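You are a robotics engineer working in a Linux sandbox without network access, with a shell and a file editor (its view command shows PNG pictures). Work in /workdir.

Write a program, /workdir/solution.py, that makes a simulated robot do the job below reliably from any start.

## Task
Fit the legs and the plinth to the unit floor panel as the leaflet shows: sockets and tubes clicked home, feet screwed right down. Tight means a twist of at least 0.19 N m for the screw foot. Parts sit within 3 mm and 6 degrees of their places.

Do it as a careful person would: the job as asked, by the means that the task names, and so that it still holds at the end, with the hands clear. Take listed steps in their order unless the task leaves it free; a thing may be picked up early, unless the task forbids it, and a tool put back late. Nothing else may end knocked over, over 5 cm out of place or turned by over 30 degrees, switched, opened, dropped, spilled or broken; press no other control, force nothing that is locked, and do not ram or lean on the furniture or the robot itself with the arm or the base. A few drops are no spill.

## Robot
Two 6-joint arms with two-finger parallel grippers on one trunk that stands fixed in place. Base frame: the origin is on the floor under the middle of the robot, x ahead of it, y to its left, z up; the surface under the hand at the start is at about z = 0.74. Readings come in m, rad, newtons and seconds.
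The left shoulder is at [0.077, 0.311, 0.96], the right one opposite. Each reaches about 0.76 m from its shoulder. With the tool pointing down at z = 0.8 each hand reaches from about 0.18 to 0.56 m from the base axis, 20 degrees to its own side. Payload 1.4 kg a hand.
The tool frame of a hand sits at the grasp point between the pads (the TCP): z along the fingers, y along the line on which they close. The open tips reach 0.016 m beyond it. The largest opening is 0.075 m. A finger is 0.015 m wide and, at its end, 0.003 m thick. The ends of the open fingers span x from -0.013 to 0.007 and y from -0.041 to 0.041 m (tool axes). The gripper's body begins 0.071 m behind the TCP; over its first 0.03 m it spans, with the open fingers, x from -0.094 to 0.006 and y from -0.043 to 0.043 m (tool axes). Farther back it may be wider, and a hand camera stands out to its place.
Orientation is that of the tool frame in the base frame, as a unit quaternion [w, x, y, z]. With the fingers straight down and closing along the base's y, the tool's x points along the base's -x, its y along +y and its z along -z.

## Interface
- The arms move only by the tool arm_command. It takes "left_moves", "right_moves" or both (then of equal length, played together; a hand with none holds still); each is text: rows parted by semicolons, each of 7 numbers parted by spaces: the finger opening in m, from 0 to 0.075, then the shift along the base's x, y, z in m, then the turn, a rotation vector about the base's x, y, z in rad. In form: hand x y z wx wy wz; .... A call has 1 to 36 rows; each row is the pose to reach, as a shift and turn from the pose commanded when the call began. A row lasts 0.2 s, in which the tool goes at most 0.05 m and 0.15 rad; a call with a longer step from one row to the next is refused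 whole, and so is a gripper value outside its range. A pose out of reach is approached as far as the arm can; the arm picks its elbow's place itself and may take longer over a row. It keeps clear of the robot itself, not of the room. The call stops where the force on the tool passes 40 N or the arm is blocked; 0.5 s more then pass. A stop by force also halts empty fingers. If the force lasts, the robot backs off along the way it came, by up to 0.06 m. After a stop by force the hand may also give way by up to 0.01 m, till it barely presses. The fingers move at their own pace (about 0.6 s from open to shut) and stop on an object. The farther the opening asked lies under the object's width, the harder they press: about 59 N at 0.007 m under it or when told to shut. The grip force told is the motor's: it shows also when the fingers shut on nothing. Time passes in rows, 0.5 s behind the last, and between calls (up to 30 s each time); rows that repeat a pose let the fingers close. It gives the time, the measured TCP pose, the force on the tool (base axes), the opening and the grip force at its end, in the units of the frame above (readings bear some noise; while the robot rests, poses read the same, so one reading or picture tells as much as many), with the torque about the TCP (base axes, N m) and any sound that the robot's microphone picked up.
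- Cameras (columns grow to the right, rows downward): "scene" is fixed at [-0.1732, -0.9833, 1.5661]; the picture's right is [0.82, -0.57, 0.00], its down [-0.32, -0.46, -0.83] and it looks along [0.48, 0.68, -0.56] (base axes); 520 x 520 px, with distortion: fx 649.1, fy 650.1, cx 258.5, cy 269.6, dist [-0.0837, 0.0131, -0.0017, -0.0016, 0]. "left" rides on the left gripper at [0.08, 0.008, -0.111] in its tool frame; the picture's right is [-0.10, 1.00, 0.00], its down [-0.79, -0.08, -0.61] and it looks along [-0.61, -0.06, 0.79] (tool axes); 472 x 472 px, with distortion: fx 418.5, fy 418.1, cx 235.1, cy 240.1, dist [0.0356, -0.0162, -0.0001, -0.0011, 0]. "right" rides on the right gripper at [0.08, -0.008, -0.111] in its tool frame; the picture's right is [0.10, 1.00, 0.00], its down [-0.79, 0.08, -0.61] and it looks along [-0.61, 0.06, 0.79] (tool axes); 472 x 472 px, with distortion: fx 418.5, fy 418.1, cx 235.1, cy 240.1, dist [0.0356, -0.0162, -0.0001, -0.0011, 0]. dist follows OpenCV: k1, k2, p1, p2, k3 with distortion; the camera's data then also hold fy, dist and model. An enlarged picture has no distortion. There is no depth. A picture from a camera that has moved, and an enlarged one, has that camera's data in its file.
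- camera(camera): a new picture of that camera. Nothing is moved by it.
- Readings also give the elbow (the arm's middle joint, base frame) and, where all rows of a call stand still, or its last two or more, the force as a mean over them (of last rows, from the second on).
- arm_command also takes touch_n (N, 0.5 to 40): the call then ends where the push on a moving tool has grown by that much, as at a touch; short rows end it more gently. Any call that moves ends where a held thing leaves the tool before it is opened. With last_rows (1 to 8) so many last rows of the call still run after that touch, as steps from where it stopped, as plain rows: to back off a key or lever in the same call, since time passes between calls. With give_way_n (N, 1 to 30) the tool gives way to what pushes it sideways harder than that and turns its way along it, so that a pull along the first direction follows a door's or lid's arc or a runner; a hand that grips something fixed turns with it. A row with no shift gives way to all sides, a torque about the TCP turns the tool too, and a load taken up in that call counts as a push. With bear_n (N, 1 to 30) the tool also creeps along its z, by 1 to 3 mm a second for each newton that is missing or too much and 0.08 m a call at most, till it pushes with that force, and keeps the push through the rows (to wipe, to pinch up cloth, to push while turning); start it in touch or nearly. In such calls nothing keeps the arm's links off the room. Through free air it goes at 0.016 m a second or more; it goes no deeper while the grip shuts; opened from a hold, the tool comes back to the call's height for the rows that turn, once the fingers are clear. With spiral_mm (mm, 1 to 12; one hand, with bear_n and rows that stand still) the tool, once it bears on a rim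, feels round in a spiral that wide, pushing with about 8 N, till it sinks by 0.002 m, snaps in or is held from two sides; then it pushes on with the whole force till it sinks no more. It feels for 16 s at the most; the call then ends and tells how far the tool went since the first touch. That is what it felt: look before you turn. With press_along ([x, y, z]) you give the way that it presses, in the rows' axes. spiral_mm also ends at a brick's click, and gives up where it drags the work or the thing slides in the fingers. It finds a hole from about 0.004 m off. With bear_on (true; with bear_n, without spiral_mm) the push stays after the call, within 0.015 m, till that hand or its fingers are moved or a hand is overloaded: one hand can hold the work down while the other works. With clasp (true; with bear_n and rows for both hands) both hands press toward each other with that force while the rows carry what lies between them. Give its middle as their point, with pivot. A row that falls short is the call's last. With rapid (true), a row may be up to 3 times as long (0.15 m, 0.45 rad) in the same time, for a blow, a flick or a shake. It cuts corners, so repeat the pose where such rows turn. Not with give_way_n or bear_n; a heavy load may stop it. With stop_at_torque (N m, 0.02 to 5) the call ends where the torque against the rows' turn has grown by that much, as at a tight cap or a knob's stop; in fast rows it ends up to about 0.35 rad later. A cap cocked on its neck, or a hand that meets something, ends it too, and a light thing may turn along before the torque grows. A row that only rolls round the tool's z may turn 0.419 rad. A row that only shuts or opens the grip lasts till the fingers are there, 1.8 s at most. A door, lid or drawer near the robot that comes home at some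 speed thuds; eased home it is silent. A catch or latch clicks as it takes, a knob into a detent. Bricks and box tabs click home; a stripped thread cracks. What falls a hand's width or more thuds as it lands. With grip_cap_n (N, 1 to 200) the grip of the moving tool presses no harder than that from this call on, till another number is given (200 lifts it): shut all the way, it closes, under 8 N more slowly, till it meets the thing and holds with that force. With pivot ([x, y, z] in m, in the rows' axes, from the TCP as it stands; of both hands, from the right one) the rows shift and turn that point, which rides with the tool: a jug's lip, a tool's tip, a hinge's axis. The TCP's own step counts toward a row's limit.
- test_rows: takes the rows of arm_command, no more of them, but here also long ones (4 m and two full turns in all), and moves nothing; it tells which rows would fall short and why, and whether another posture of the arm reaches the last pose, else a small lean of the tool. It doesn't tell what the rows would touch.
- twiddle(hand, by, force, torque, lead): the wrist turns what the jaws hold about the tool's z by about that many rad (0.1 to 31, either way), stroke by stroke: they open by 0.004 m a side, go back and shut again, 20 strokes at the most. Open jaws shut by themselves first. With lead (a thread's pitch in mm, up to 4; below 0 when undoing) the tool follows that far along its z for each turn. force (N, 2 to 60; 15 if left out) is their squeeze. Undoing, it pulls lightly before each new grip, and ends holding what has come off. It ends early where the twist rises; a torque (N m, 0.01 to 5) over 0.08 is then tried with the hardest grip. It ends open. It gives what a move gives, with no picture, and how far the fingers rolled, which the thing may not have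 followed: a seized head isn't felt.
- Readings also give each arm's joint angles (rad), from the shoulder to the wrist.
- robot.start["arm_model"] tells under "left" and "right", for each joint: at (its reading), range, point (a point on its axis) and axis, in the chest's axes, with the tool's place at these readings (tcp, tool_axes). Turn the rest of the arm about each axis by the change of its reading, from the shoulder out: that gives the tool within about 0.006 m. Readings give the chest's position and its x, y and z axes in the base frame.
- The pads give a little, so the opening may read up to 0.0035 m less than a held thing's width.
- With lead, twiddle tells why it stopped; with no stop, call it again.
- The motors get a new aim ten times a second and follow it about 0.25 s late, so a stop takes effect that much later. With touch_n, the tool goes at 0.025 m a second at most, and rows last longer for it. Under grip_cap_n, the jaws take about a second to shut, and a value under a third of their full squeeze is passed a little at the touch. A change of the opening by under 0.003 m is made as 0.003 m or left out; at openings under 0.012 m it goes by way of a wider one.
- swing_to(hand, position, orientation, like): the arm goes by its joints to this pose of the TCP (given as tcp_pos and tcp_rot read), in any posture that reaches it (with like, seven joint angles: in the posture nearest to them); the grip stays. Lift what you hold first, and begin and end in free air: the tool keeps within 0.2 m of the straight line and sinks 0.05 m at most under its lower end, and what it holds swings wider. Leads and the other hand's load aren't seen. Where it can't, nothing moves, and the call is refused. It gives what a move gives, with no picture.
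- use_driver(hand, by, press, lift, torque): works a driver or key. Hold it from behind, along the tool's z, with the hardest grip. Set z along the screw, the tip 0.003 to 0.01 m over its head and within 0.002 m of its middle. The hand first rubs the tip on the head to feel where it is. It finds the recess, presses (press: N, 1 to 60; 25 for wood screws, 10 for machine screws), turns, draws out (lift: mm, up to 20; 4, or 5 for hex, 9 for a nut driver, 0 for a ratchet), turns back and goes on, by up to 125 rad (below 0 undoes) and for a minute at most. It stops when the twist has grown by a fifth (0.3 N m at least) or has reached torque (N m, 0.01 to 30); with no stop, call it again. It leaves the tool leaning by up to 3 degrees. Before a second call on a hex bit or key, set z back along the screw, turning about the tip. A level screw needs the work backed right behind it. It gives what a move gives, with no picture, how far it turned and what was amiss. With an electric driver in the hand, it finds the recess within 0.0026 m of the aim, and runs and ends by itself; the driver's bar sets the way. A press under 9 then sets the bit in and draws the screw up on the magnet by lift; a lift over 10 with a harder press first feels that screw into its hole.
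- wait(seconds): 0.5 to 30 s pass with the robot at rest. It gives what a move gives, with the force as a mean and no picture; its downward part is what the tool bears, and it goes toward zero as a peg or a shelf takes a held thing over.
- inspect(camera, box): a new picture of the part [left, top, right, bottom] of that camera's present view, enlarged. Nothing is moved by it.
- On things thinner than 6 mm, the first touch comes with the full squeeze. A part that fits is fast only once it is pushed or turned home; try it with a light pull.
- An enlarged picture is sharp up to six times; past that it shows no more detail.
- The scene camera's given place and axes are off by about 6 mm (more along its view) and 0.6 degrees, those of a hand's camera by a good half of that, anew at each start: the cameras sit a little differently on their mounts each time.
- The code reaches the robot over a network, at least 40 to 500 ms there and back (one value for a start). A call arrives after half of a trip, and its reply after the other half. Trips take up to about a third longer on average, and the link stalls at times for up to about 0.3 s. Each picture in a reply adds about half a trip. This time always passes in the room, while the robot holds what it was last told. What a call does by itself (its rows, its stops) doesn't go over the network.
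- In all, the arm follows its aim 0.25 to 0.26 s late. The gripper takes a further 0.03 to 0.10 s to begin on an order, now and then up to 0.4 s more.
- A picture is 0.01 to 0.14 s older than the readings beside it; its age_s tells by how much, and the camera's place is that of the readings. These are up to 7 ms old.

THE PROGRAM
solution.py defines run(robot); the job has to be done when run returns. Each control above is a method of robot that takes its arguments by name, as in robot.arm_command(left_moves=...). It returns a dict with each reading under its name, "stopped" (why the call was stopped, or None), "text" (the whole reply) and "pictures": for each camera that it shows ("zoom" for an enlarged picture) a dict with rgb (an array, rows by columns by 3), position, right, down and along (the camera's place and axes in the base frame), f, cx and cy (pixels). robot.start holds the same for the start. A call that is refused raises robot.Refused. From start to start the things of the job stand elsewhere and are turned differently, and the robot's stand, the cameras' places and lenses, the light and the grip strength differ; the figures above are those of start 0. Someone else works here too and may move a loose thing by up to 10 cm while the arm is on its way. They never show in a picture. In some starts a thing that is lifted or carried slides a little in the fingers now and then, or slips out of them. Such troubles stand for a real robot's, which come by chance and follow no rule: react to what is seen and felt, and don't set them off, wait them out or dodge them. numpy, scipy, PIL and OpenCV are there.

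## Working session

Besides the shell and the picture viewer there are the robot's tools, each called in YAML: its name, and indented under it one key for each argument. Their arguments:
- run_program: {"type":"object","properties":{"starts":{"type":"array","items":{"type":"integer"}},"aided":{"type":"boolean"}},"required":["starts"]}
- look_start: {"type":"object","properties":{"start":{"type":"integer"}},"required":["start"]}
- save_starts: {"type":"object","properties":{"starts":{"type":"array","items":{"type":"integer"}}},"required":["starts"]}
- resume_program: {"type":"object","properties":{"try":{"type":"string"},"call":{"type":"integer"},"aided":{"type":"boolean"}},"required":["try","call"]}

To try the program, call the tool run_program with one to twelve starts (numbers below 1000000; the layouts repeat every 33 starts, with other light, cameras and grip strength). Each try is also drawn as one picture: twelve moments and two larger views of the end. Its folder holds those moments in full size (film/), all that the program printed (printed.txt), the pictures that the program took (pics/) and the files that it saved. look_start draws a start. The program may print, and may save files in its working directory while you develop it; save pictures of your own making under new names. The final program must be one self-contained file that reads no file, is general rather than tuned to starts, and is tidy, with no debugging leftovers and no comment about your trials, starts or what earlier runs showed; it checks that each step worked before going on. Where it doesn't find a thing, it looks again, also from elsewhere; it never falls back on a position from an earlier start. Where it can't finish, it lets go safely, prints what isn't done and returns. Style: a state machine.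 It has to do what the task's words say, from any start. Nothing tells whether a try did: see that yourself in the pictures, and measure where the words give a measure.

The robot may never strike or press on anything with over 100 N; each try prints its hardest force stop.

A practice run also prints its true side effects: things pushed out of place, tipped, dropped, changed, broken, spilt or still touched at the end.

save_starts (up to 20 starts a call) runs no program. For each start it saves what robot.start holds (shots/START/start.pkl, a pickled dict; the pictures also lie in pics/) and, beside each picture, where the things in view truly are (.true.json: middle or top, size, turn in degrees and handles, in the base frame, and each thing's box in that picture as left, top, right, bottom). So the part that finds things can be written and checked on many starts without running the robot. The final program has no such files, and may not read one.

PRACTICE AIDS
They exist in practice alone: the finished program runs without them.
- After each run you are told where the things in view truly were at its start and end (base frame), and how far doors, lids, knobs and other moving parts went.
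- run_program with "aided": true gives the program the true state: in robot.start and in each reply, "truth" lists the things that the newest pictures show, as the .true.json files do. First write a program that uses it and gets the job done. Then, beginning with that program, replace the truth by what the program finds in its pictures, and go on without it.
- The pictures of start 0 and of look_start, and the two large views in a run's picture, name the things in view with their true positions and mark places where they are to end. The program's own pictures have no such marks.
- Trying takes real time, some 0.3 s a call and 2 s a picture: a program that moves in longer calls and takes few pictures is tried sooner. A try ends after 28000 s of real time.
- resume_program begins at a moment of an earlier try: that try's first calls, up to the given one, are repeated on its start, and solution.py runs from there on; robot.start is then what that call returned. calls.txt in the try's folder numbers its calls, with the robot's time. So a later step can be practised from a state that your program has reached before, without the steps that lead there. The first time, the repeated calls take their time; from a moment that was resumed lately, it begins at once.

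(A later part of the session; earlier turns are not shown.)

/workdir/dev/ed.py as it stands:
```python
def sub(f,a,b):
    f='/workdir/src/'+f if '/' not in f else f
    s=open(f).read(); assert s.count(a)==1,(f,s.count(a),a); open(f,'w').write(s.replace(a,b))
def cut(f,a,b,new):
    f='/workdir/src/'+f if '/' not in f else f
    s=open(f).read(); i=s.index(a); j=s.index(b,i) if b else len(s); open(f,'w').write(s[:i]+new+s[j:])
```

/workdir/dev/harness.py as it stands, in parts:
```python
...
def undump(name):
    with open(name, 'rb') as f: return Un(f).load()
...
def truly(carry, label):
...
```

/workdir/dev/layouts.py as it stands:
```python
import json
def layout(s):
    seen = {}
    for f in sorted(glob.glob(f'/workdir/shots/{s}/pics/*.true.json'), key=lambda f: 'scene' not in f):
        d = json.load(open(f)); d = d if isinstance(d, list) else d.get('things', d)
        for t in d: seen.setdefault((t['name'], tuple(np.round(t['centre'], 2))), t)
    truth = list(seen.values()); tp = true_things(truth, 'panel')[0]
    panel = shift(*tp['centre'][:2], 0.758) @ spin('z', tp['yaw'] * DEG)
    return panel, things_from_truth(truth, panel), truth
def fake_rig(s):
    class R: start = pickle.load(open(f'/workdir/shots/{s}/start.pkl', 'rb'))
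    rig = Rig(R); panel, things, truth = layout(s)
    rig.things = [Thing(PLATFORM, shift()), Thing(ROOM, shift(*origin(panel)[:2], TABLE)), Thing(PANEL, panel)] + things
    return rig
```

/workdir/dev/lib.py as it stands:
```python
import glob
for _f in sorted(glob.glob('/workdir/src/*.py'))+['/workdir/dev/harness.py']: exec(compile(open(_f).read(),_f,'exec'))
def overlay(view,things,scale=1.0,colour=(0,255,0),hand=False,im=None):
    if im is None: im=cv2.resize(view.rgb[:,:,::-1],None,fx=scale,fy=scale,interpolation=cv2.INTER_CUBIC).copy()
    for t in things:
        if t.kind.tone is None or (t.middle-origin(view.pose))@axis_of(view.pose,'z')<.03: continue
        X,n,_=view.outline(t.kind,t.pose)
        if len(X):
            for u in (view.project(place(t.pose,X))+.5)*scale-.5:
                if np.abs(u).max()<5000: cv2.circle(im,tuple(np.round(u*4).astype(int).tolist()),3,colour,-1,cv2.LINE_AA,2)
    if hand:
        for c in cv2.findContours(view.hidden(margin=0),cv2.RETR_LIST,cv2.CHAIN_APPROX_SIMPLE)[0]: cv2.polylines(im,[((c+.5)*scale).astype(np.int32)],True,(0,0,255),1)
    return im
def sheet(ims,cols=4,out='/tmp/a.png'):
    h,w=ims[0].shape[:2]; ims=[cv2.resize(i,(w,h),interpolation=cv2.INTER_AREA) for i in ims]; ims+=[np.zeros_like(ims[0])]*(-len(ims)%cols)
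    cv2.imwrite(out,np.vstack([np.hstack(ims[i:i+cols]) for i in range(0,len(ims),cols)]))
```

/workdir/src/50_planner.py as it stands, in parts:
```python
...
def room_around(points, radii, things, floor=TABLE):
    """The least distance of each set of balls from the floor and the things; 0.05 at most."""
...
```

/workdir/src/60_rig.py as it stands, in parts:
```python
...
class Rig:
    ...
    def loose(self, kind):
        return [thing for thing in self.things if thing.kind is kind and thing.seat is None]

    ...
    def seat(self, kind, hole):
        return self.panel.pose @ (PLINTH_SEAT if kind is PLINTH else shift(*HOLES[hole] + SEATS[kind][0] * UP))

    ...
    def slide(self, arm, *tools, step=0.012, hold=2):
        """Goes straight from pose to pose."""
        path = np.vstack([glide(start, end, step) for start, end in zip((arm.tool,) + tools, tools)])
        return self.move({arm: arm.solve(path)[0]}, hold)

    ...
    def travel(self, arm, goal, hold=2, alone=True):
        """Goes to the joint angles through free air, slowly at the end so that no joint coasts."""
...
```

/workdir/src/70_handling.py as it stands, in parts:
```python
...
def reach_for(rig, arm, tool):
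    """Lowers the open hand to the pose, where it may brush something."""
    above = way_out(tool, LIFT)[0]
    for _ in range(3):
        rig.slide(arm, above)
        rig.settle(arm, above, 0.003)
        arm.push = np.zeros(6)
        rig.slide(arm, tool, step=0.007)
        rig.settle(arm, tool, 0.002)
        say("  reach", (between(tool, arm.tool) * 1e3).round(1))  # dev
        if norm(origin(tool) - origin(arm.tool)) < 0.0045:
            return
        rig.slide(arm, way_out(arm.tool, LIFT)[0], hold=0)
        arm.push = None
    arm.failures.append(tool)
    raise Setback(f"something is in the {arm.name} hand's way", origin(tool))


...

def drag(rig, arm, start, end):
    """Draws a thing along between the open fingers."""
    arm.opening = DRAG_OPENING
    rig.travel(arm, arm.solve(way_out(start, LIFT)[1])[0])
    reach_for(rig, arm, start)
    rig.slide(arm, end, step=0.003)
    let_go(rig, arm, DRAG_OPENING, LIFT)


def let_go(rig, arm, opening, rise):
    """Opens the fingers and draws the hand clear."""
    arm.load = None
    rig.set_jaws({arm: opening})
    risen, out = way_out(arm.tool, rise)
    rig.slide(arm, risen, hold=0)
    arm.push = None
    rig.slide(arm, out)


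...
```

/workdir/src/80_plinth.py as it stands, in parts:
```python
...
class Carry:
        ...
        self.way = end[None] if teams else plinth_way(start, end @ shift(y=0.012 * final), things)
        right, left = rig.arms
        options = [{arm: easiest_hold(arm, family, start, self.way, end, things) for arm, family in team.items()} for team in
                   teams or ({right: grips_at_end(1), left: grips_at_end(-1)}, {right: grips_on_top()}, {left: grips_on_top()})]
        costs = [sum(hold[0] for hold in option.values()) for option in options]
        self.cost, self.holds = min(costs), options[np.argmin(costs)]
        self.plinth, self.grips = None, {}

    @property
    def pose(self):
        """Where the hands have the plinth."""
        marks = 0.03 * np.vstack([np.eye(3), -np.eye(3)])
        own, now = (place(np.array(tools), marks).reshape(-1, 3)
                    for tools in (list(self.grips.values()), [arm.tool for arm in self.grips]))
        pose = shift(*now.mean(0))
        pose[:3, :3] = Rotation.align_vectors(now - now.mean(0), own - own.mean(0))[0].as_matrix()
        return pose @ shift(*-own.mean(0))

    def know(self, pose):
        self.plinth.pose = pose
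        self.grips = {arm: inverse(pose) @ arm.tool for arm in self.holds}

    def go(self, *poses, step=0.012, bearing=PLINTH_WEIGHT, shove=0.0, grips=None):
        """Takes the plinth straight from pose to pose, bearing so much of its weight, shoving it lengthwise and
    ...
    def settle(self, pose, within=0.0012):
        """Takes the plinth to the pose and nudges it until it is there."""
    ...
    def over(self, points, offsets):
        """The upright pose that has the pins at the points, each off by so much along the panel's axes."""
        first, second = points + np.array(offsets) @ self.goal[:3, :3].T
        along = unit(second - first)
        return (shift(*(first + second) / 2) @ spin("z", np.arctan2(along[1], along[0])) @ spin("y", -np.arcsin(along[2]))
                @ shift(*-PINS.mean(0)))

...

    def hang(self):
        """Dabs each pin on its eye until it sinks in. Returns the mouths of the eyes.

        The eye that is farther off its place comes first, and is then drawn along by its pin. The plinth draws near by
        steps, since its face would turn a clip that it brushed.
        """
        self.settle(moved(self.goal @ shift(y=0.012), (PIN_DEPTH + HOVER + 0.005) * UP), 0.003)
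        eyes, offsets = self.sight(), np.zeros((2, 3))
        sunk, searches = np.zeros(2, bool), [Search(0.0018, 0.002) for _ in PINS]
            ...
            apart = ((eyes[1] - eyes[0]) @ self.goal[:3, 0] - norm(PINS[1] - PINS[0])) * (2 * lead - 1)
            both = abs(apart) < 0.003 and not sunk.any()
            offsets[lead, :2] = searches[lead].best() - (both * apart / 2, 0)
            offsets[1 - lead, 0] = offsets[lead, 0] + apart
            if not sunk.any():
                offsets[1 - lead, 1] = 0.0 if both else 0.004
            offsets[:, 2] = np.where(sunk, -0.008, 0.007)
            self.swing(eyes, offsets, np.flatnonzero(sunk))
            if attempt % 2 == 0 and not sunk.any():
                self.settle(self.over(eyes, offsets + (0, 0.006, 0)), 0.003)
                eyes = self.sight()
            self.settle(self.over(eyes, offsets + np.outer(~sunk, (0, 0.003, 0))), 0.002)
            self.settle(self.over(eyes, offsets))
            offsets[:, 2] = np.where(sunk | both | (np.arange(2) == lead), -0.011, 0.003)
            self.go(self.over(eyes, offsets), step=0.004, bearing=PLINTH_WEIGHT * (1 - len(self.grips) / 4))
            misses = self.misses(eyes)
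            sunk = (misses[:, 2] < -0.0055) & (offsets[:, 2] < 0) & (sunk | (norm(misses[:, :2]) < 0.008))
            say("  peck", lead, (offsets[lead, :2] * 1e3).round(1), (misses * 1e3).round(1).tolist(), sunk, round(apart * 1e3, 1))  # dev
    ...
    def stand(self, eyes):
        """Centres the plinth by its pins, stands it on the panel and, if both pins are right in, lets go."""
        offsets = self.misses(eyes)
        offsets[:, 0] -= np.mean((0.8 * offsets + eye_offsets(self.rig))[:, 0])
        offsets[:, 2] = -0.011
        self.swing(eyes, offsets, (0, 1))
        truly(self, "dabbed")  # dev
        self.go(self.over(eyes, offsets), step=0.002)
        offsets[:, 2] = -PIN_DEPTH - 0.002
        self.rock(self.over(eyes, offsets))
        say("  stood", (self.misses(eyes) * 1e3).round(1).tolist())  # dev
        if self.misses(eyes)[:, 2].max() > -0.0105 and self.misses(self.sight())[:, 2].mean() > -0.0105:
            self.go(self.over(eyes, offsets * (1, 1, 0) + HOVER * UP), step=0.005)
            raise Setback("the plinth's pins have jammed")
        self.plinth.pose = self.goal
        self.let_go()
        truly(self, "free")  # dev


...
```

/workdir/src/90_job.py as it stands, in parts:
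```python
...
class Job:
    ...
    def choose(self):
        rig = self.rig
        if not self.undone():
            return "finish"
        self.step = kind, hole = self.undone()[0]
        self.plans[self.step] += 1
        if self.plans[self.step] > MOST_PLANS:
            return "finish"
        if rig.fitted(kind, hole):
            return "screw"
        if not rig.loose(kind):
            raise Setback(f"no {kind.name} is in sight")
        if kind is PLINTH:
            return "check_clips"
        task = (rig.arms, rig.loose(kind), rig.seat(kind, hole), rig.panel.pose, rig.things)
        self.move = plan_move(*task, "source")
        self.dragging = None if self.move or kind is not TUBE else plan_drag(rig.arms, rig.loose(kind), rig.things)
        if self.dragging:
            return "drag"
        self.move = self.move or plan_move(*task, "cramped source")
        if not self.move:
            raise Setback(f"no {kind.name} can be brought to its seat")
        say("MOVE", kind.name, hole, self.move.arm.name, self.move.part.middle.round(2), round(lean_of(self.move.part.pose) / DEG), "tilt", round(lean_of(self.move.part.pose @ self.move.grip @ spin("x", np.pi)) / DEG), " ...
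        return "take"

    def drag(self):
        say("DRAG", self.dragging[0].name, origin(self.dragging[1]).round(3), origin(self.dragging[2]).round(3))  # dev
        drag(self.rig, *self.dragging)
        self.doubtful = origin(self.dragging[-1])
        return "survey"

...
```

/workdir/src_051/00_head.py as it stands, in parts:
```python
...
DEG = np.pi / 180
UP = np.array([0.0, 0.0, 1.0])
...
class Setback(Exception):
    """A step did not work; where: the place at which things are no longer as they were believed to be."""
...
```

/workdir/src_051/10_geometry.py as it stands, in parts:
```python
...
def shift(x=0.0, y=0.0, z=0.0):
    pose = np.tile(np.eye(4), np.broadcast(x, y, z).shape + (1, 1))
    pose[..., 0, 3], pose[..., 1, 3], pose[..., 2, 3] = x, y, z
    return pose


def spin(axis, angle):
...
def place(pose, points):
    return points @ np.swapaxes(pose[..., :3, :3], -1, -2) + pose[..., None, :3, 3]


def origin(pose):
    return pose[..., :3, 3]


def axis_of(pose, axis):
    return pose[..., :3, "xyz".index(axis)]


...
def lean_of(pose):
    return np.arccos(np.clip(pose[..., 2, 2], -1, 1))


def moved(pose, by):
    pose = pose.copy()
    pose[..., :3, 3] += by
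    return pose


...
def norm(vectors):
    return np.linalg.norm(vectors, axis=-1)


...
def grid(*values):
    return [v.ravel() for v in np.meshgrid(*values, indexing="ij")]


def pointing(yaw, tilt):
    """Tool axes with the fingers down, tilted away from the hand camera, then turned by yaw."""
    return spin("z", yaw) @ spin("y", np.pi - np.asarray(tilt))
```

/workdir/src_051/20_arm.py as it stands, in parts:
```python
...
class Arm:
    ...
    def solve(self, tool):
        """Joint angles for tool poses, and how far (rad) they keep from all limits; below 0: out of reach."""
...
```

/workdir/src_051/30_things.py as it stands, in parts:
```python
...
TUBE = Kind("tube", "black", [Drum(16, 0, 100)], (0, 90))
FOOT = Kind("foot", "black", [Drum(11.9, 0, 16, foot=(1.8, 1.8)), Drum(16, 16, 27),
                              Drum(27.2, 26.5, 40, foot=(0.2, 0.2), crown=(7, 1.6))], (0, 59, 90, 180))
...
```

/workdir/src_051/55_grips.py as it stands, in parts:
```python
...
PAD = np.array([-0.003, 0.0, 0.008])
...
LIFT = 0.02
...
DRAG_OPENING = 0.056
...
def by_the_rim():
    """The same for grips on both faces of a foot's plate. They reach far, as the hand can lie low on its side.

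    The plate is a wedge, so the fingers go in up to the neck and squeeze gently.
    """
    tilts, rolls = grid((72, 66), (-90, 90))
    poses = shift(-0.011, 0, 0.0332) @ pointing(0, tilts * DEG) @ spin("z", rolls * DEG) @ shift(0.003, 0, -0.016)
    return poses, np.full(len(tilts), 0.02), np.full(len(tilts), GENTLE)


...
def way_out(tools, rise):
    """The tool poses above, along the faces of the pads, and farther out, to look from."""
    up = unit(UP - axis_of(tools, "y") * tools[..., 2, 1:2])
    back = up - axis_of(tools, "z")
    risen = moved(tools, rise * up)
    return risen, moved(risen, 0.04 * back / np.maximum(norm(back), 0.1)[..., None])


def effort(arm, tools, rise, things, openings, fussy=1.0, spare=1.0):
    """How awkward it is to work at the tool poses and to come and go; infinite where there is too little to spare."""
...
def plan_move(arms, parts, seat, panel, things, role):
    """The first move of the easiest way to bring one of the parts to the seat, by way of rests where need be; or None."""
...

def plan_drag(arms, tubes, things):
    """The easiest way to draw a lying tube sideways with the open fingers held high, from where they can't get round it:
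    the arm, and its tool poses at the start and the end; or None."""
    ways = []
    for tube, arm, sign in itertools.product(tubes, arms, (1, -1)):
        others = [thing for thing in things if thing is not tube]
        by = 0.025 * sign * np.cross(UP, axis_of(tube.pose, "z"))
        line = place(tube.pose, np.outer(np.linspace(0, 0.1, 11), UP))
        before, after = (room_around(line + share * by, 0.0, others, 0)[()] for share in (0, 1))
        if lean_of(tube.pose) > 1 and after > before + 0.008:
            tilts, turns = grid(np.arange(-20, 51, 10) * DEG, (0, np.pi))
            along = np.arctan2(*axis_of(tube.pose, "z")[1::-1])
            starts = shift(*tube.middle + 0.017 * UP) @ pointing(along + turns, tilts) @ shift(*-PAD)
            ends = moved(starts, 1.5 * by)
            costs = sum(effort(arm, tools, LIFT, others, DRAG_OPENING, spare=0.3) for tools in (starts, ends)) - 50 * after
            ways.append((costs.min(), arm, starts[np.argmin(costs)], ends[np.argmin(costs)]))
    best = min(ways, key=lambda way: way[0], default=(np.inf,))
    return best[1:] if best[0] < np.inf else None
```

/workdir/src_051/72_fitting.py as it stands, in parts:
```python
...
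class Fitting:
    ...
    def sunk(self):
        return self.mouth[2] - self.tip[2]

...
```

```bash
cd /workdir; python3 - <<'P'
exec(open('dev/ed.py').read())
sub('20_arm.py','''    @property
    def span(self):''','''    @property
    def vagueness(self):
        """How much coarser the tool is placed because the arm is nearly stretched."""
        return 0.003 * np.clip((-0.6 - self.read[2]) / 0.25, 0, 1)

    @property
    def span(self):''')
sub('70_handling.py','''        rig.settle(arm, above, 0.003)
''','''        rig.settle(arm, above, 0.003 + arm.vagueness)
''')
sub('70_handling.py','''        rig.settle(arm, tool, 0.002)
''','''        rig.settle(arm, tool, 0.002 + 0.7 * arm.vagueness)
''')
sub('70_handling.py','origin(arm.tool)) < 0.0045:','origin(arm.tool)) < 0.0045 + 0.5 * arm.vagueness:')
sub('55_grips.py','grid((72, 66), (-90, 90))','grid((88, 80, 72, 66), (-90, 90))')
s=open('src/55_grips.py').read()
i=s.index('def plan_drag')
s=s[:i]+'''def tube_drags(arm, tube, others):
    """Ways to draw a lying tube away from its neighbours with the open fingers held high: tool poses, shift and opening."""
    tilts, turns = grid(np.arange(-20, 51, 10) * DEG, (0, np.pi))
    along = axis_of(tube.pose, "z")
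    starts = shift(*tube.middle + 0.017 * UP) @ pointing(np.arctan2(along[1], along[0]) + turns, tilts) @ shift(*-PAD)
    line = place(tube.pose, np.outer(np.linspace(0, 0.1, 11), UP))
    for by in np.outer((0.025, -0.025), np.cross(UP, along)):
        if lean_of(tube.pose) > 1 and room_around(line + by, 0.0, others, 0) > room_around(line, 0.0, others, 0) + 0.008:
            yield starts, 1.5 * by, DRAG_OPENING


def pawings(arm, part, others):
    """The same for drawing any part nearer, with the shut fingers laid on top of it."""
    corners = place(part.pose, part.kind.corners)
    top = corners[corners[:, 2] > corners[:, 2].max() - 0.002].mean(0)
    bearing = np.arctan2(*(top - arm.base)[1::-1])
    tilts, rolls = grid(np.arange(30, 76, 5) * DEG, (-np.pi / 2, np.pi / 2))
    starts = shift(*top) @ pointing(bearing, tilts) @ spin("z", rolls) @ shift(0.008, 0, -0.004)
    for by in -0.045 * axis_of(spin("z", bearing + np.array([0, -40, 40, -75, 75]) * DEG), "x"):
        if all(room_around(corners + share * by + 0.004 * UP, 0.0, others, 0) > 0.002 for share in (0.5, 1)):
            yield starts, by, 0.0
            return


def plan_drag(arms, parts, things, drags):
    """The easiest of the drags on one of the parts: the arm, its tool poses at the start and the end, its opening; or None."""
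    ways = []
    for part, arm in itertools.product(parts, arms):
        others = [thing for thing in things if thing is not part]
        for starts, by, opening in drags(arm, part, others):
            costs = sum(effort(arm, tools, LIFT, others, opening, spare=0.3) for tools in (starts, moved(starts, by)))
            start = starts[np.argmin(costs)]
            room = room_around(place(part.pose, part.kind.skin) + by, 0.0, others, 0)
            ways.append((costs.min() - 50 * room, arm, start, moved(start, by), opening))
    best = min(ways, key=lambda way: way[0], default=(np.inf,))
    return best[1:] if best[0] < np.inf else None
'''
open('src/55_grips.py','w').write(s)
cut('70_handling.py','def drag(','def let_go','''def drag(rig, arm, start, end, opening):
    """Draws a thing along between or under the fingers."""
    arm.opening = opening
    above, out = way_out(start, LIFT)
    rig.travel(arm, arm.solve(out)[0])
    rig.slide(arm, above)
    rig.settle(arm, above, 0.003 + arm.vagueness)
    arm.push = np.zeros(6)
    rig.slide(arm, start, end, step=0.003)
    let_go(rig, arm, opening, LIFT)


''')
sub('90_job.py','''        self.move = plan_move(*task, "source")
        self.dragging = None if self.move or kind is not TUBE else plan_drag(rig.arms, rig.loose(kind), rig.things)
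        if self.dragging:
            return "drag"
        self.move = self.move or plan_move(*task, "cramped source")
        if not self.move:
            raise Setback(f"no {kind.name} can be brought to its seat")
''','''        for role, drags, parts in (("source", tube_drags, rig.loose(TUBE) * (kind is TUBE)),
                                   ("cramped source", pawings, rig.loose(kind))):
            self.move = plan_move(*task, role)
            if self.move:
                break
            self.dragging = plan_drag(rig.arms, parts, rig.things, drags)
            if self.dragging:
                return "drag"
        else:
            raise Setback(f"no {kind.name} can be brought to its seat")
''')
sub('90_job.py','origin(self.dragging[-1])','origin(self.dragging[2])')
sub('80_plinth.py','''    def hang(self):''','''    def draw(self, pose):
        """Takes the plinth to the pose with a pin in its eye. It goes by steps, rising in each, so that no clip is weighed down."""
        start = self.pose
        count = int(abs((origin(pose) - origin(start)) @ self.goal[:3, 0]) / 0.005)
        if count:
            stops = [moved(pose, share * (origin(start) - origin(pose)) * (1, 1, 0)) for share in np.linspace(1, 0, count + 1)]
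            self.go(*[moved(stop, rise * UP) for pair in zip(stops, stops[1:]) for stop, rise in zip(pair, (-0.002, 0.002))], step=0.002)

    def hang(self):''')
sub('80_plinth.py','''            if attempt % 2 == 0 and not sunk.any():
''','''            if sunk.any():
                self.draw(self.over(eyes, offsets + np.outer(~sunk, (0, 0.003, 0.002))))
            elif attempt % 2 == 0:
''')
sub('80_plinth.py','''        truly(self, "dabbed")  # dev
''','''        truly(self, "dabbed")  # dev
        self.draw(self.over(eyes, offsets))
''')
P
cat > /tmp/t.py <<'P'
exec(open('dev/lib.py').read())
f=sorted(glob.glob('runs/051_start64/ck_*_choose.pkl'))[-1]
job=undump(f)[0]; rig=job.rig
task = (rig.arms, rig.loose(FOOT), rig.seat(FOOT, 3), rig.panel.pose, rig.things)
for role in ('source','cramped source'):
    m=plan_move(*task,role); print(role, m and (m.cost,m.squeeze,m.final))
foot=rig.loose(FOOT)[0]
for k in range(8):
    d=plan_drag(rig.arms,[foot],rig.things,pawings); print(round(norm((foot.middle-rig.arms[0].base)[:2]),3), d and (origin(d[1]),origin(d[2]),lean_of(d[1]@spin('x',np.pi))/DEG))
    foot.pose=moved(foot.pose,(0.01,0,0))
P
python3 /tmp/t.py; cat dev/x43.py; cat dev/feas.py
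```

```text
source None
cramped source None
0.71 (array([ 0.7572, -0.4287,  0.7942]), array([ 0.7128, -0.421 ,  0.7942]), np.float64(49.999999999999986))
0.72 (array([ 0.767 , -0.4286,  0.794 ]), array([ 0.7226, -0.4211,  0.794 ]), np.float64(54.999999999999986))
0.73 (array([ 0.7768, -0.4286,  0.7937]), array([ 0.7324, -0.4212,  0.7937]), np.float64(59.99999999999998))
0.74 (array([ 0.7866, -0.4286,  0.7934]), array([ 0.7423, -0.4212,  0.7934]), np.float64(65.0))
0.75 (array([ 0.7965, -0.4286,  0.793 ]), array([ 0.7521, -0.4213,  0.793 ]), np.float64(70.0))
0.76 None
0.77 None
0.779 None
TURNS = {49: (25, 0), 50: (0, -30), 51: (-32, 20), 53: (20, 30), 54: (-20, -25), 55: (30, -30), 61: (0, 15), 63: (-15, 0),
         64: (70, 0), 38: (0, -60), 57: (-80, 45), 44: (50, 80)}
_seat, _send = Rig.seat, Fitting.send_home
def seat_(self, kind, hole):
    pose = _seat(self, kind, hole)
    if kind is CLIP and not self.fitted(CLIP, hole):
        pose = pose @ spin('z', TURNS.get(int(os.path.basename(os.getcwd()).split('start')[1]), (0, 0))[hole] * DEG)
    return pose
def send_(self):
    _send(self)
    if self.kind is CLIP: self.part.pose = self.rig.seat(CLIP, self.hole)
Rig.seat, Fitting.send_home = seat_, send_
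exec(open('/workdir/dev/lib.py').read()); exec(open('/workdir/dev/layouts.py').read())
for s in map(int,sys.argv[2:]):
    rig=fake_rig(s); rig.panel=rig.things[2]; out=[]
    for kind,hole in STEPS[:int(sys.argv[1])]:
        if not rig.loose(kind): out.append('?'); continue
        txt=kind.name[0]+':'
        for k in range(6):
            task=(rig.arms,rig.loose(kind),rig.seat(kind,hole),rig.panel.pose,rig.things)
            if min(t.middle[0] for t in rig.loose(kind))>0.33 and k==0: m=None; part=rig.loose(kind)[0]; txt='.'; break
            m=plan_move(*task,'source')
            if not m:
                d=plan_drag(rig.arms,rig.loose(kind),rig.things) if kind is TUBE else None
                m=plan_move(*task,'cramped source'); txt+='DRAG' if d else 'CRAMP'
            if not m: txt+='FAIL'+str([t.middle.round(2).tolist() for t in rig.loose(kind)]); part=rig.loose(kind)[0]; break
            part=m.part; txt+=f'{m.arm.name[0]}{m.cost:.0f}'
            if m.final: break
            part.pose=m.goal
        part.pose=rig.seat(kind,hole); part.seat=(kind,hole); out.append(txt)
    print(s,*out,flush=True)
```

```bash
cd /workdir; ls; wc src/*; cat dev/build.sh; cat dev/feas.py
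```

```text
__pycache__
cache
dev
pics
runs
shots
solution.py
src
src_031
src_033
src_035
src_038
src_039
src_043
src_046
src_049
src_051
start0
    21     80    575 src/00_head.py
    93    338   2610 src/10_geometry.py
   200   1196   9635 src/20_arm.py
    87    678   5122 src/30_things.py
   290   2129  17369 src/40_vision.py
   194   1407  10751 src/45_finding.py
   141    984   7705 src/50_planner.py
   190   1507  10706 src/55_grips.py
   201   1186  10748 src/60_rig.py
    90    615   5105 src/65_calibration.py
   142    782   6622 src/70_handling.py
   189   1246  11151 src/72_fitting.py
    92    639   4947 src/75_screwing.py
   524   3668  29747 src/80_plinth.py
   233    993  10439 src/90_job.py
  2687  17448 143232 total
#!/bin/bash
# usage: build.sh final | build.sh [experiment.py ...]   (env CK=checkpoint, STOP=python expr)
cd /workdir
if [ "$1" = final ]; then python3 - <<'P'
import glob
t='\n\n'.join(open(f).read() for f in sorted(glob.glob('src/*.py')))
open('solution.py','w').write(''.join(l for l in t.splitlines(True) if not l.rstrip().endswith('# dev')))
P
else (for f in src/*.py; do cat $f; echo; done; cat dev/harness.py; echo "CK='$CK'; STOP='''${STOP:-False}'''; KEEP=${KEEP:-True}"; for f in "$@"; do cat dev/$f; done) > solution.py; fi
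python3 -m py_compile solution.py
exec(open('/workdir/dev/lib.py').read()); exec(open('/workdir/dev/layouts.py').read())
for s in map(int,sys.argv[2:]):
    rig=fake_rig(s); rig.panel=rig.things[2]; out=[]
    for kind,hole in STEPS[:int(sys.argv[1])]:
        if not rig.loose(kind): out.append('?'); continue
        txt=kind.name[0]+':'
        for k in range(6):
            task=(rig.arms,rig.loose(kind),rig.seat(kind,hole),rig.panel.pose,rig.things)
            if min(t.middle[0] for t in rig.loose(kind))>0.33 and k==0: m=None; part=rig.loose(kind)[0]; txt='.'; break
            m=plan_move(*task,'source')
            if not m:
                d=plan_drag(rig.arms,rig.loose(kind),rig.things) if kind is TUBE else None
                m=plan_move(*task,'cramped source'); txt+='DRAG' if d else 'CRAMP'
            if not m: txt+='FAIL'+str([t.middle.round(2).tolist() for t in rig.loose(kind)]); part=rig.loose(kind)[0]; break
            part=m.part; txt+=f'{m.arm.name[0]}{m.cost:.0f}'
            if m.final: break
            part.pose=m.goal
        part.pose=rig.seat(kind,hole); part.seat=(kind,hole); out.append(txt)
    print(s,*out,flush=True)
```

```bash
cd /workdir; cat src/90_job*; cat x43.py dev/x43.py 2>/dev/null
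```

```text
# ---------------------------------------------------------------- the job

STEPS = [(kind, hole) for kind, count in ((SOCKET, 4), (TUBE, 4), (CLIP, 2), (FOOT, 4), (PLINTH, 1)) for hole in range(count)]
CLOSING = ["finish", "release", "withdraw", "report"]
MOST_PLANS, MOST_SETBACKS, MOST_NUDGES = 16, 9, 4


class Job:
    """A state machine: each state is a method that returns the name of the next."""

    def __init__(self, robot):
        self.rig = Rig(robot)
        self.state, self.step, self.nudges = "calibrate", STEPS[0], 0
        self.move = self.dragging = self.carry = self.doubtful = None
        self.views, self.plans, self.setbacks = [], dict.fromkeys(STEPS, 0), dict.fromkeys(STEPS, 0)

    def advance(self):
        try:
            self.state = getattr(self, self.state)()
        except (Setback, self.rig.robot.Refused, ValueError, IndexError) as setback:
            print(f"{self.state}: {setback}")
            say("SETBACK", self.state, setback, "" if isinstance(setback, Setback) else traceback.format_exc())  # dev
            if getattr(setback, "where", None) is not None:
                self.doubtful = setback.where
            self.setbacks[self.step] += 1
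            if self.state in CLOSING:
                self.state = CLOSING[CLOSING.index(self.state) + 1]
            else:
                self.state = "recover" if self.setbacks[self.step] < MOST_SETBACKS else "finish"

    def undone(self):
        return [step for step in STEPS if not any(part.home for part in self.rig.fitted(*step))]

    def calibrate(self):
        rig, unseen = self.rig, [Thing(UNSEEN, shift()), Thing(UNSEEN_WALL, shift())]
        rig.things, self.views = rig.things[:1] + unseen, []
        for arm in rig.arms:
            arm.opening = 0.012
            views = rig.sweep(arm)
            rig.balance(arm.name, views)
            self.views += views
        table = Map(0.005, TABLE + 0.018)
        panel = moved(table.match(table.wood(self.views), PANEL.pieces[0].half[:2], np.arange(0, 180, 4) * DEG)[1], table.height * UP)
        points = origin(panel) + np.column_stack(grid((-0.03, 0.02), (-0.05, 0, 0.05), [0]))
        for arm in rig.arms[::-1]:
            self.views += rig.tour(arm, varied(viewpoints(arm, points, (0.26, 0.42), rig.things, 3000, margin=0.012), 12))
        rig.panel = Thing(PANEL, calibrate(rig.arms, self.views, panel))
        rig.things = rig.obstacles(*unseen) + [rig.panel, Thing(ROOM, shift(*origin(rig.panel.pose)[:2], TABLE))]
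        self.table = (origin(rig.panel.pose)[:2] + (0.07, 0), (0.27, 0.64))
        return "survey"

    def survey(self):
        rig, unseen = self.rig, Thing(UNSEEN, shift())
        area = self.table if self.doubtful is None else (self.doubtful[:2], (0.17, 0.17))
        spots = Map(0.04, TABLE + 0.018, area[0], np.array(area[1]) - 0.02).points.reshape(-1, 3)
        rig.things.append(unseen)
        try:
            views = self.views + rig.cover(spots, self.views, 4, rig.arms)
        finally:
            rig.things.remove(unseen)
        former = [thing for thing in rig.things if thing.kind.tone not in (None, "wood") and not thing.seat
                  and np.all(np.abs(thing.middle[:2] - area[0]) < np.array(area[1]) - 0.04)]
        rig.things = rig.obstacles(*former) + (find_boards(views, area, rig.panel.pose) if self.views else [])
        wanted = {kind: sum(step[0] is kind for step in STEPS) - sum(thing.kind is kind for thing in rig.things) for kind, _ in STEPS}
        found = find_things(views, area, rig.things, wanted, former, self.doubtful)
        for tube in (thing for thing in found if thing.kind is TUBE):
            tell_ends(tube, views, [thing for thing in found if thing is not tube])
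        say("survey", len(views), sum(wanted.values()) - len(found), "missing", [(thing.kind.name, round(lean_of(thing.pose) / DEG)) for thing in found])  # dev
        if KEEP and sum(wanted.values()) > len(found): dump((views, area, rig.things, wanted, found), f"survey_{SPY.n:04d}.pkl")  # dev
        rig.things += found
        self.views, self.doubtful = [], None
        return "choose"

    def choose(self):
        rig = self.rig
        if not self.undone():
            return "finish"
        self.step = kind, hole = self.undone()[0]
        self.plans[self.step] += 1
        if self.plans[self.step] > MOST_PLANS:
            return "finish"
        if rig.fitted(kind, hole):
            return "screw"
        if not rig.loose(kind):
            raise Setback(f"no {kind.name} is in sight")
        if kind is PLINTH:
            return "check_clips"
        task = (rig.arms, rig.loose(kind), rig.seat(kind, hole), rig.panel.pose, rig.things)
        for role, drags, parts in (("source", tube_drags, rig.loose(TUBE) * (kind is TUBE)),
                                   ("cramped source", pawings, rig.loose(kind))):
            self.move = plan_move(*task, role)
            if self.move:
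                break
            self.dragging = plan_drag(rig.arms, parts, rig.things, drags)
            if self.dragging:
                return "drag"
        else:
            raise Setback(f"no {kind.name} can be brought to its seat")
        say("MOVE", kind.name, hole, self.move.arm.name, self.move.part.middle.round(2), round(lean_of(self.move.part.pose) / DEG), "tilt", round(lean_of(self.move.part.pose @ self.move.grip @ spin("x", np.pi)) / DEG), "final" if self.move.final else ("rest", origin(self.move.goal).round(2), round(lean_of(self.move.goal) / DEG)), round(self.move.cost, 1))  # dev
        return "take"

    def drag(self):
        say("DRAG", self.dragging[0].name, origin(self.dragging[1]).round(3), origin(self.dragging[2]).round(3))  # dev
        drag(self.rig, *self.dragging)
        self.doubtful = origin(self.dragging[2])
        return "survey"

    def take(self):
        if not take(self.rig, self.move):
            return "choose"
        return "insert" if self.move.final else "set_down"

    def set_down(self):
        set_down(self.rig, self.move.arm, None if self.move.final else self.move.goal)
        return "choose"

    def insert(self):
        rig, arm, (kind, hole) = self.rig, self.move.arm, self.step
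        tool = best_tool(rig, arm, rig.seat(kind, hole), SEATS[kind][1] + HOVER, FUSSY)
        if tool is None:
            return "set_down"
        say("  fitting tilt", round(lean_of(tool @ spin("x", np.pi)) / DEG))  # dev
        fitting = Fitting(rig, arm, hole, tool)
        fitting.feel_in()
        fitting.send_home()
        return "choose"

    def screw(self):
        arm = screw_down(self.rig, self.rig.fitted(*self.step)[0])
        self.rig.find_panel([arm])
        verdict(self.rig, arm, self.rig.fitted(*self.step)[0])  # dev
        return "choose"

    def check_clips(self):
        rig = self.rig
        for clip in rig.fitted(CLIP):
            sight_clip(rig, clip)
        look_at_plinth(rig, rig.loose(PLINTH)[0])
        return "take_plinth" if abs(worst_turn(rig)) < CLIP_LEEWAY or blocks_clips(rig, rig.loose(PLINTH)[0]) else "turn_clip"

    def turn_clip(self):
        arm = turn_clip(self.rig, max(self.rig.fitted(CLIP), key=lambda clip: abs(turn_of(self.rig, clip))))
        self.rig.find_panel([arm])
        return "choose"

    def take_plinth(self):
        plinth = self.rig.loose(PLINTH)[0]
        self.carry = plan_carry(self.rig, plinth)
        say("CARRY", describe(self.carry))  # dev
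        self.carry.take(plinth)
        if self.carry.final:
            return "hang_plinth"
        self.carry.lower(self.carry.goal)
        return "choose"

    def hang_plinth(self):
        self.carry.stand(self.carry.hang())
        self.nudges = 0
        return "check_plinth"

    def check_plinth(self):
        rig, plinth = self.rig, self.carry.plinth
        misses = np.array([sight_pin(rig, hole, plinth)[1] for hole in (0, 1)])
        plinth.pose = rig.seat(PLINTH, 0) @ shift(*misses.mean(0))
        for clip in rig.fitted(CLIP):
            clip.pose = rig.seat(*clip.seat) @ spin("z", -misses[clip.seat[1], 0] / EYE[0, 1])
            sight_clip(rig, clip)
        if norm(misses - eye_offsets(rig)).max() > 0.0075 or np.abs(misses[:, 1]).max() > 0.0045 or self.nudges > MOST_NUDGES:
            raise Setback("the plinth is not at its seat with its pins in the eyes", plinth.middle)
        if abs(misses[:, 0].mean()) > 0.0016 + 0.0002 * self.nudges:
            return "nudge_plinth"
        plinth.seat, plinth.home = self.step, True
        return "choose"

    def nudge_plinth(self):
        self.nudges += 1
        set_straight(self.rig, self.carry.plinth)
        return "check_plinth"

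    def recover(self):
        rig = self.rig
        if not rig.panel:
            return "calibrate"
        holders = [arm for arm in rig.arms if arm.load]
        again = self.setbacks[self.step] % 3 > 0
        if holders and holders[0].load.kind is PLINTH:
            if again and self.carry.final and len(holders) == len(self.carry.grips):
                return "hang_plinth"
            self.empty_hands()
            return "recover"
        for arm in rig.arms:
            rig.back_off(arm)
        rig.find_panel([arm for arm in rig.arms if not arm.load])
        if holders and again and self.move.final:
            return "insert"
        self.empty_hands()
        return "choose" if holders else "survey"

    def empty_hands(self):
        for arm in self.rig.arms:
            if arm.load and arm.load.kind is PLINTH:
                self.carry.lower(parking(self.rig) if self.carry.final else self.carry.goal)
            elif arm.load:
                set_down(self.rig, arm)

    def finish(self):
        self.empty_hands()
        return "withdraw"

    def release(self):
        for arm in self.rig.arms:
            if arm.load:
                put_down_here(self.rig, arm)
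        return "withdraw"

    def withdraw(self):
        for arm in self.rig.arms:
            self.rig.back_off(arm)
        for arm in self.rig.arms:
            self.rig.park(arm)
        return "report"

    def report(self):
        names = [f"{kind.name} {hole + 1}" for kind, hole in self.undone()]
        print("not done: " + ", ".join(names) if names else "legs and plinth are fitted")
        say("END", names[:1], sum(self.setbacks.values()), "setbacks")  # dev
        return "done"


def run(robot):
    job = Job(robot)
    while job.state != "done":
        job.advance()
TURNS = {49: (25, 0), 50: (0, -30), 51: (-32, 20), 53: (20, 30), 54: (-20, -25), 55: (30, -30), 61: (0, 15), 63: (-15, 0),
         64: (70, 0), 38: (0, -60), 57: (-80, 45), 44: (50, 80)}
_seat, _send = Rig.seat, Fitting.send_home
def seat_(self, kind, hole):
    pose = _seat(self, kind, hole)
    if kind is CLIP and not self.fitted(CLIP, hole):
        pose = pose @ spin('z', TURNS.get(int(os.path.basename(os.getcwd()).split('start')[1]), (0, 0))[hole] * DEG)
    return pose
def send_(self):
    _send(self)
    if self.kind is CLIP: self.part.pose = self.rig.seat(CLIP, self.hole)
Rig.seat, Fitting.send_home = seat_, send_
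```

```bash
cd /workdir; sed -i 's/plan_drag(rig.arms,rig.loose(kind),rig.things)/plan_drag(rig.arms,rig.loose(kind),rig.things,tube_drags)/' dev/feas.py; (timeout 550 python3 dev/feas.py 14 $(seq 0 16) > /tmp/f1.txt 2>&1 &) ; timeout 550 python3 dev/feas.py 14 $(seq 17 32) > /tmp/f2.txt 2>&1; sleep 5; cat /tmp/f1.txt /tmp/f2.txt
```

```text
0 . . . . . . . . . . . . . .
1 . . . . . . . . c:r3 c:l2r2 f:l2 f:r1 . ?
2 . . . . . . . . . . f:l1 f:r1 . .
3 . . . ? t:l2r1 t:r2r2r0 t:r2r2r0 t:l2l2r0 c:r3 c:l2r2 . . . .
4 . . . . . . . . . . . . . .
5 . . . . t:r0 t:r2r0 t:l2r0 t:r4r0 c:r2 c:r3 . . . .
6 . . . . t:l1 t:r2r0 . . c:l2 c:r2 f:l1 . . .
7 . . . ? t:l2l0 t:r2r0 t:r2l0 t:l2r0 . . . . . ?
8 . . . . . . . . . . . . . .
9 . . . . t:r1 t:r2r0 t:r2r0 t:r2r0 c:l3 . . . . .
10 . . . . t:l2l0 t:r2r0 t:r2l2l0 t:r2r2r0 . . . . . .
17 . . . . t:r2l1 t:l2r0 t:r2r0 t:l2r2r0 . ? . . . .
18 . . . . t:l2r0 t:r2r0 t:r2l0 t:r3l2r0 c:r2 . . . . ?
19 . . . . . . . . . ? . . . .
20 . . . . t:l0 t:r2l0 t:r2r2l0 t:l3r2r0 c:l3 . f:l0 . . ?
21 . . . . t:l2 t:r2r0 t:l2l0 t:l2r2r0 . ? f:l1 f:r0 . .
22 . . . . t:l2l0 t:l2r0 t:r3r0 t:r2r2r0 . ? . . . .
23 . . . . t:r2r1 . . . . . . . . .
```

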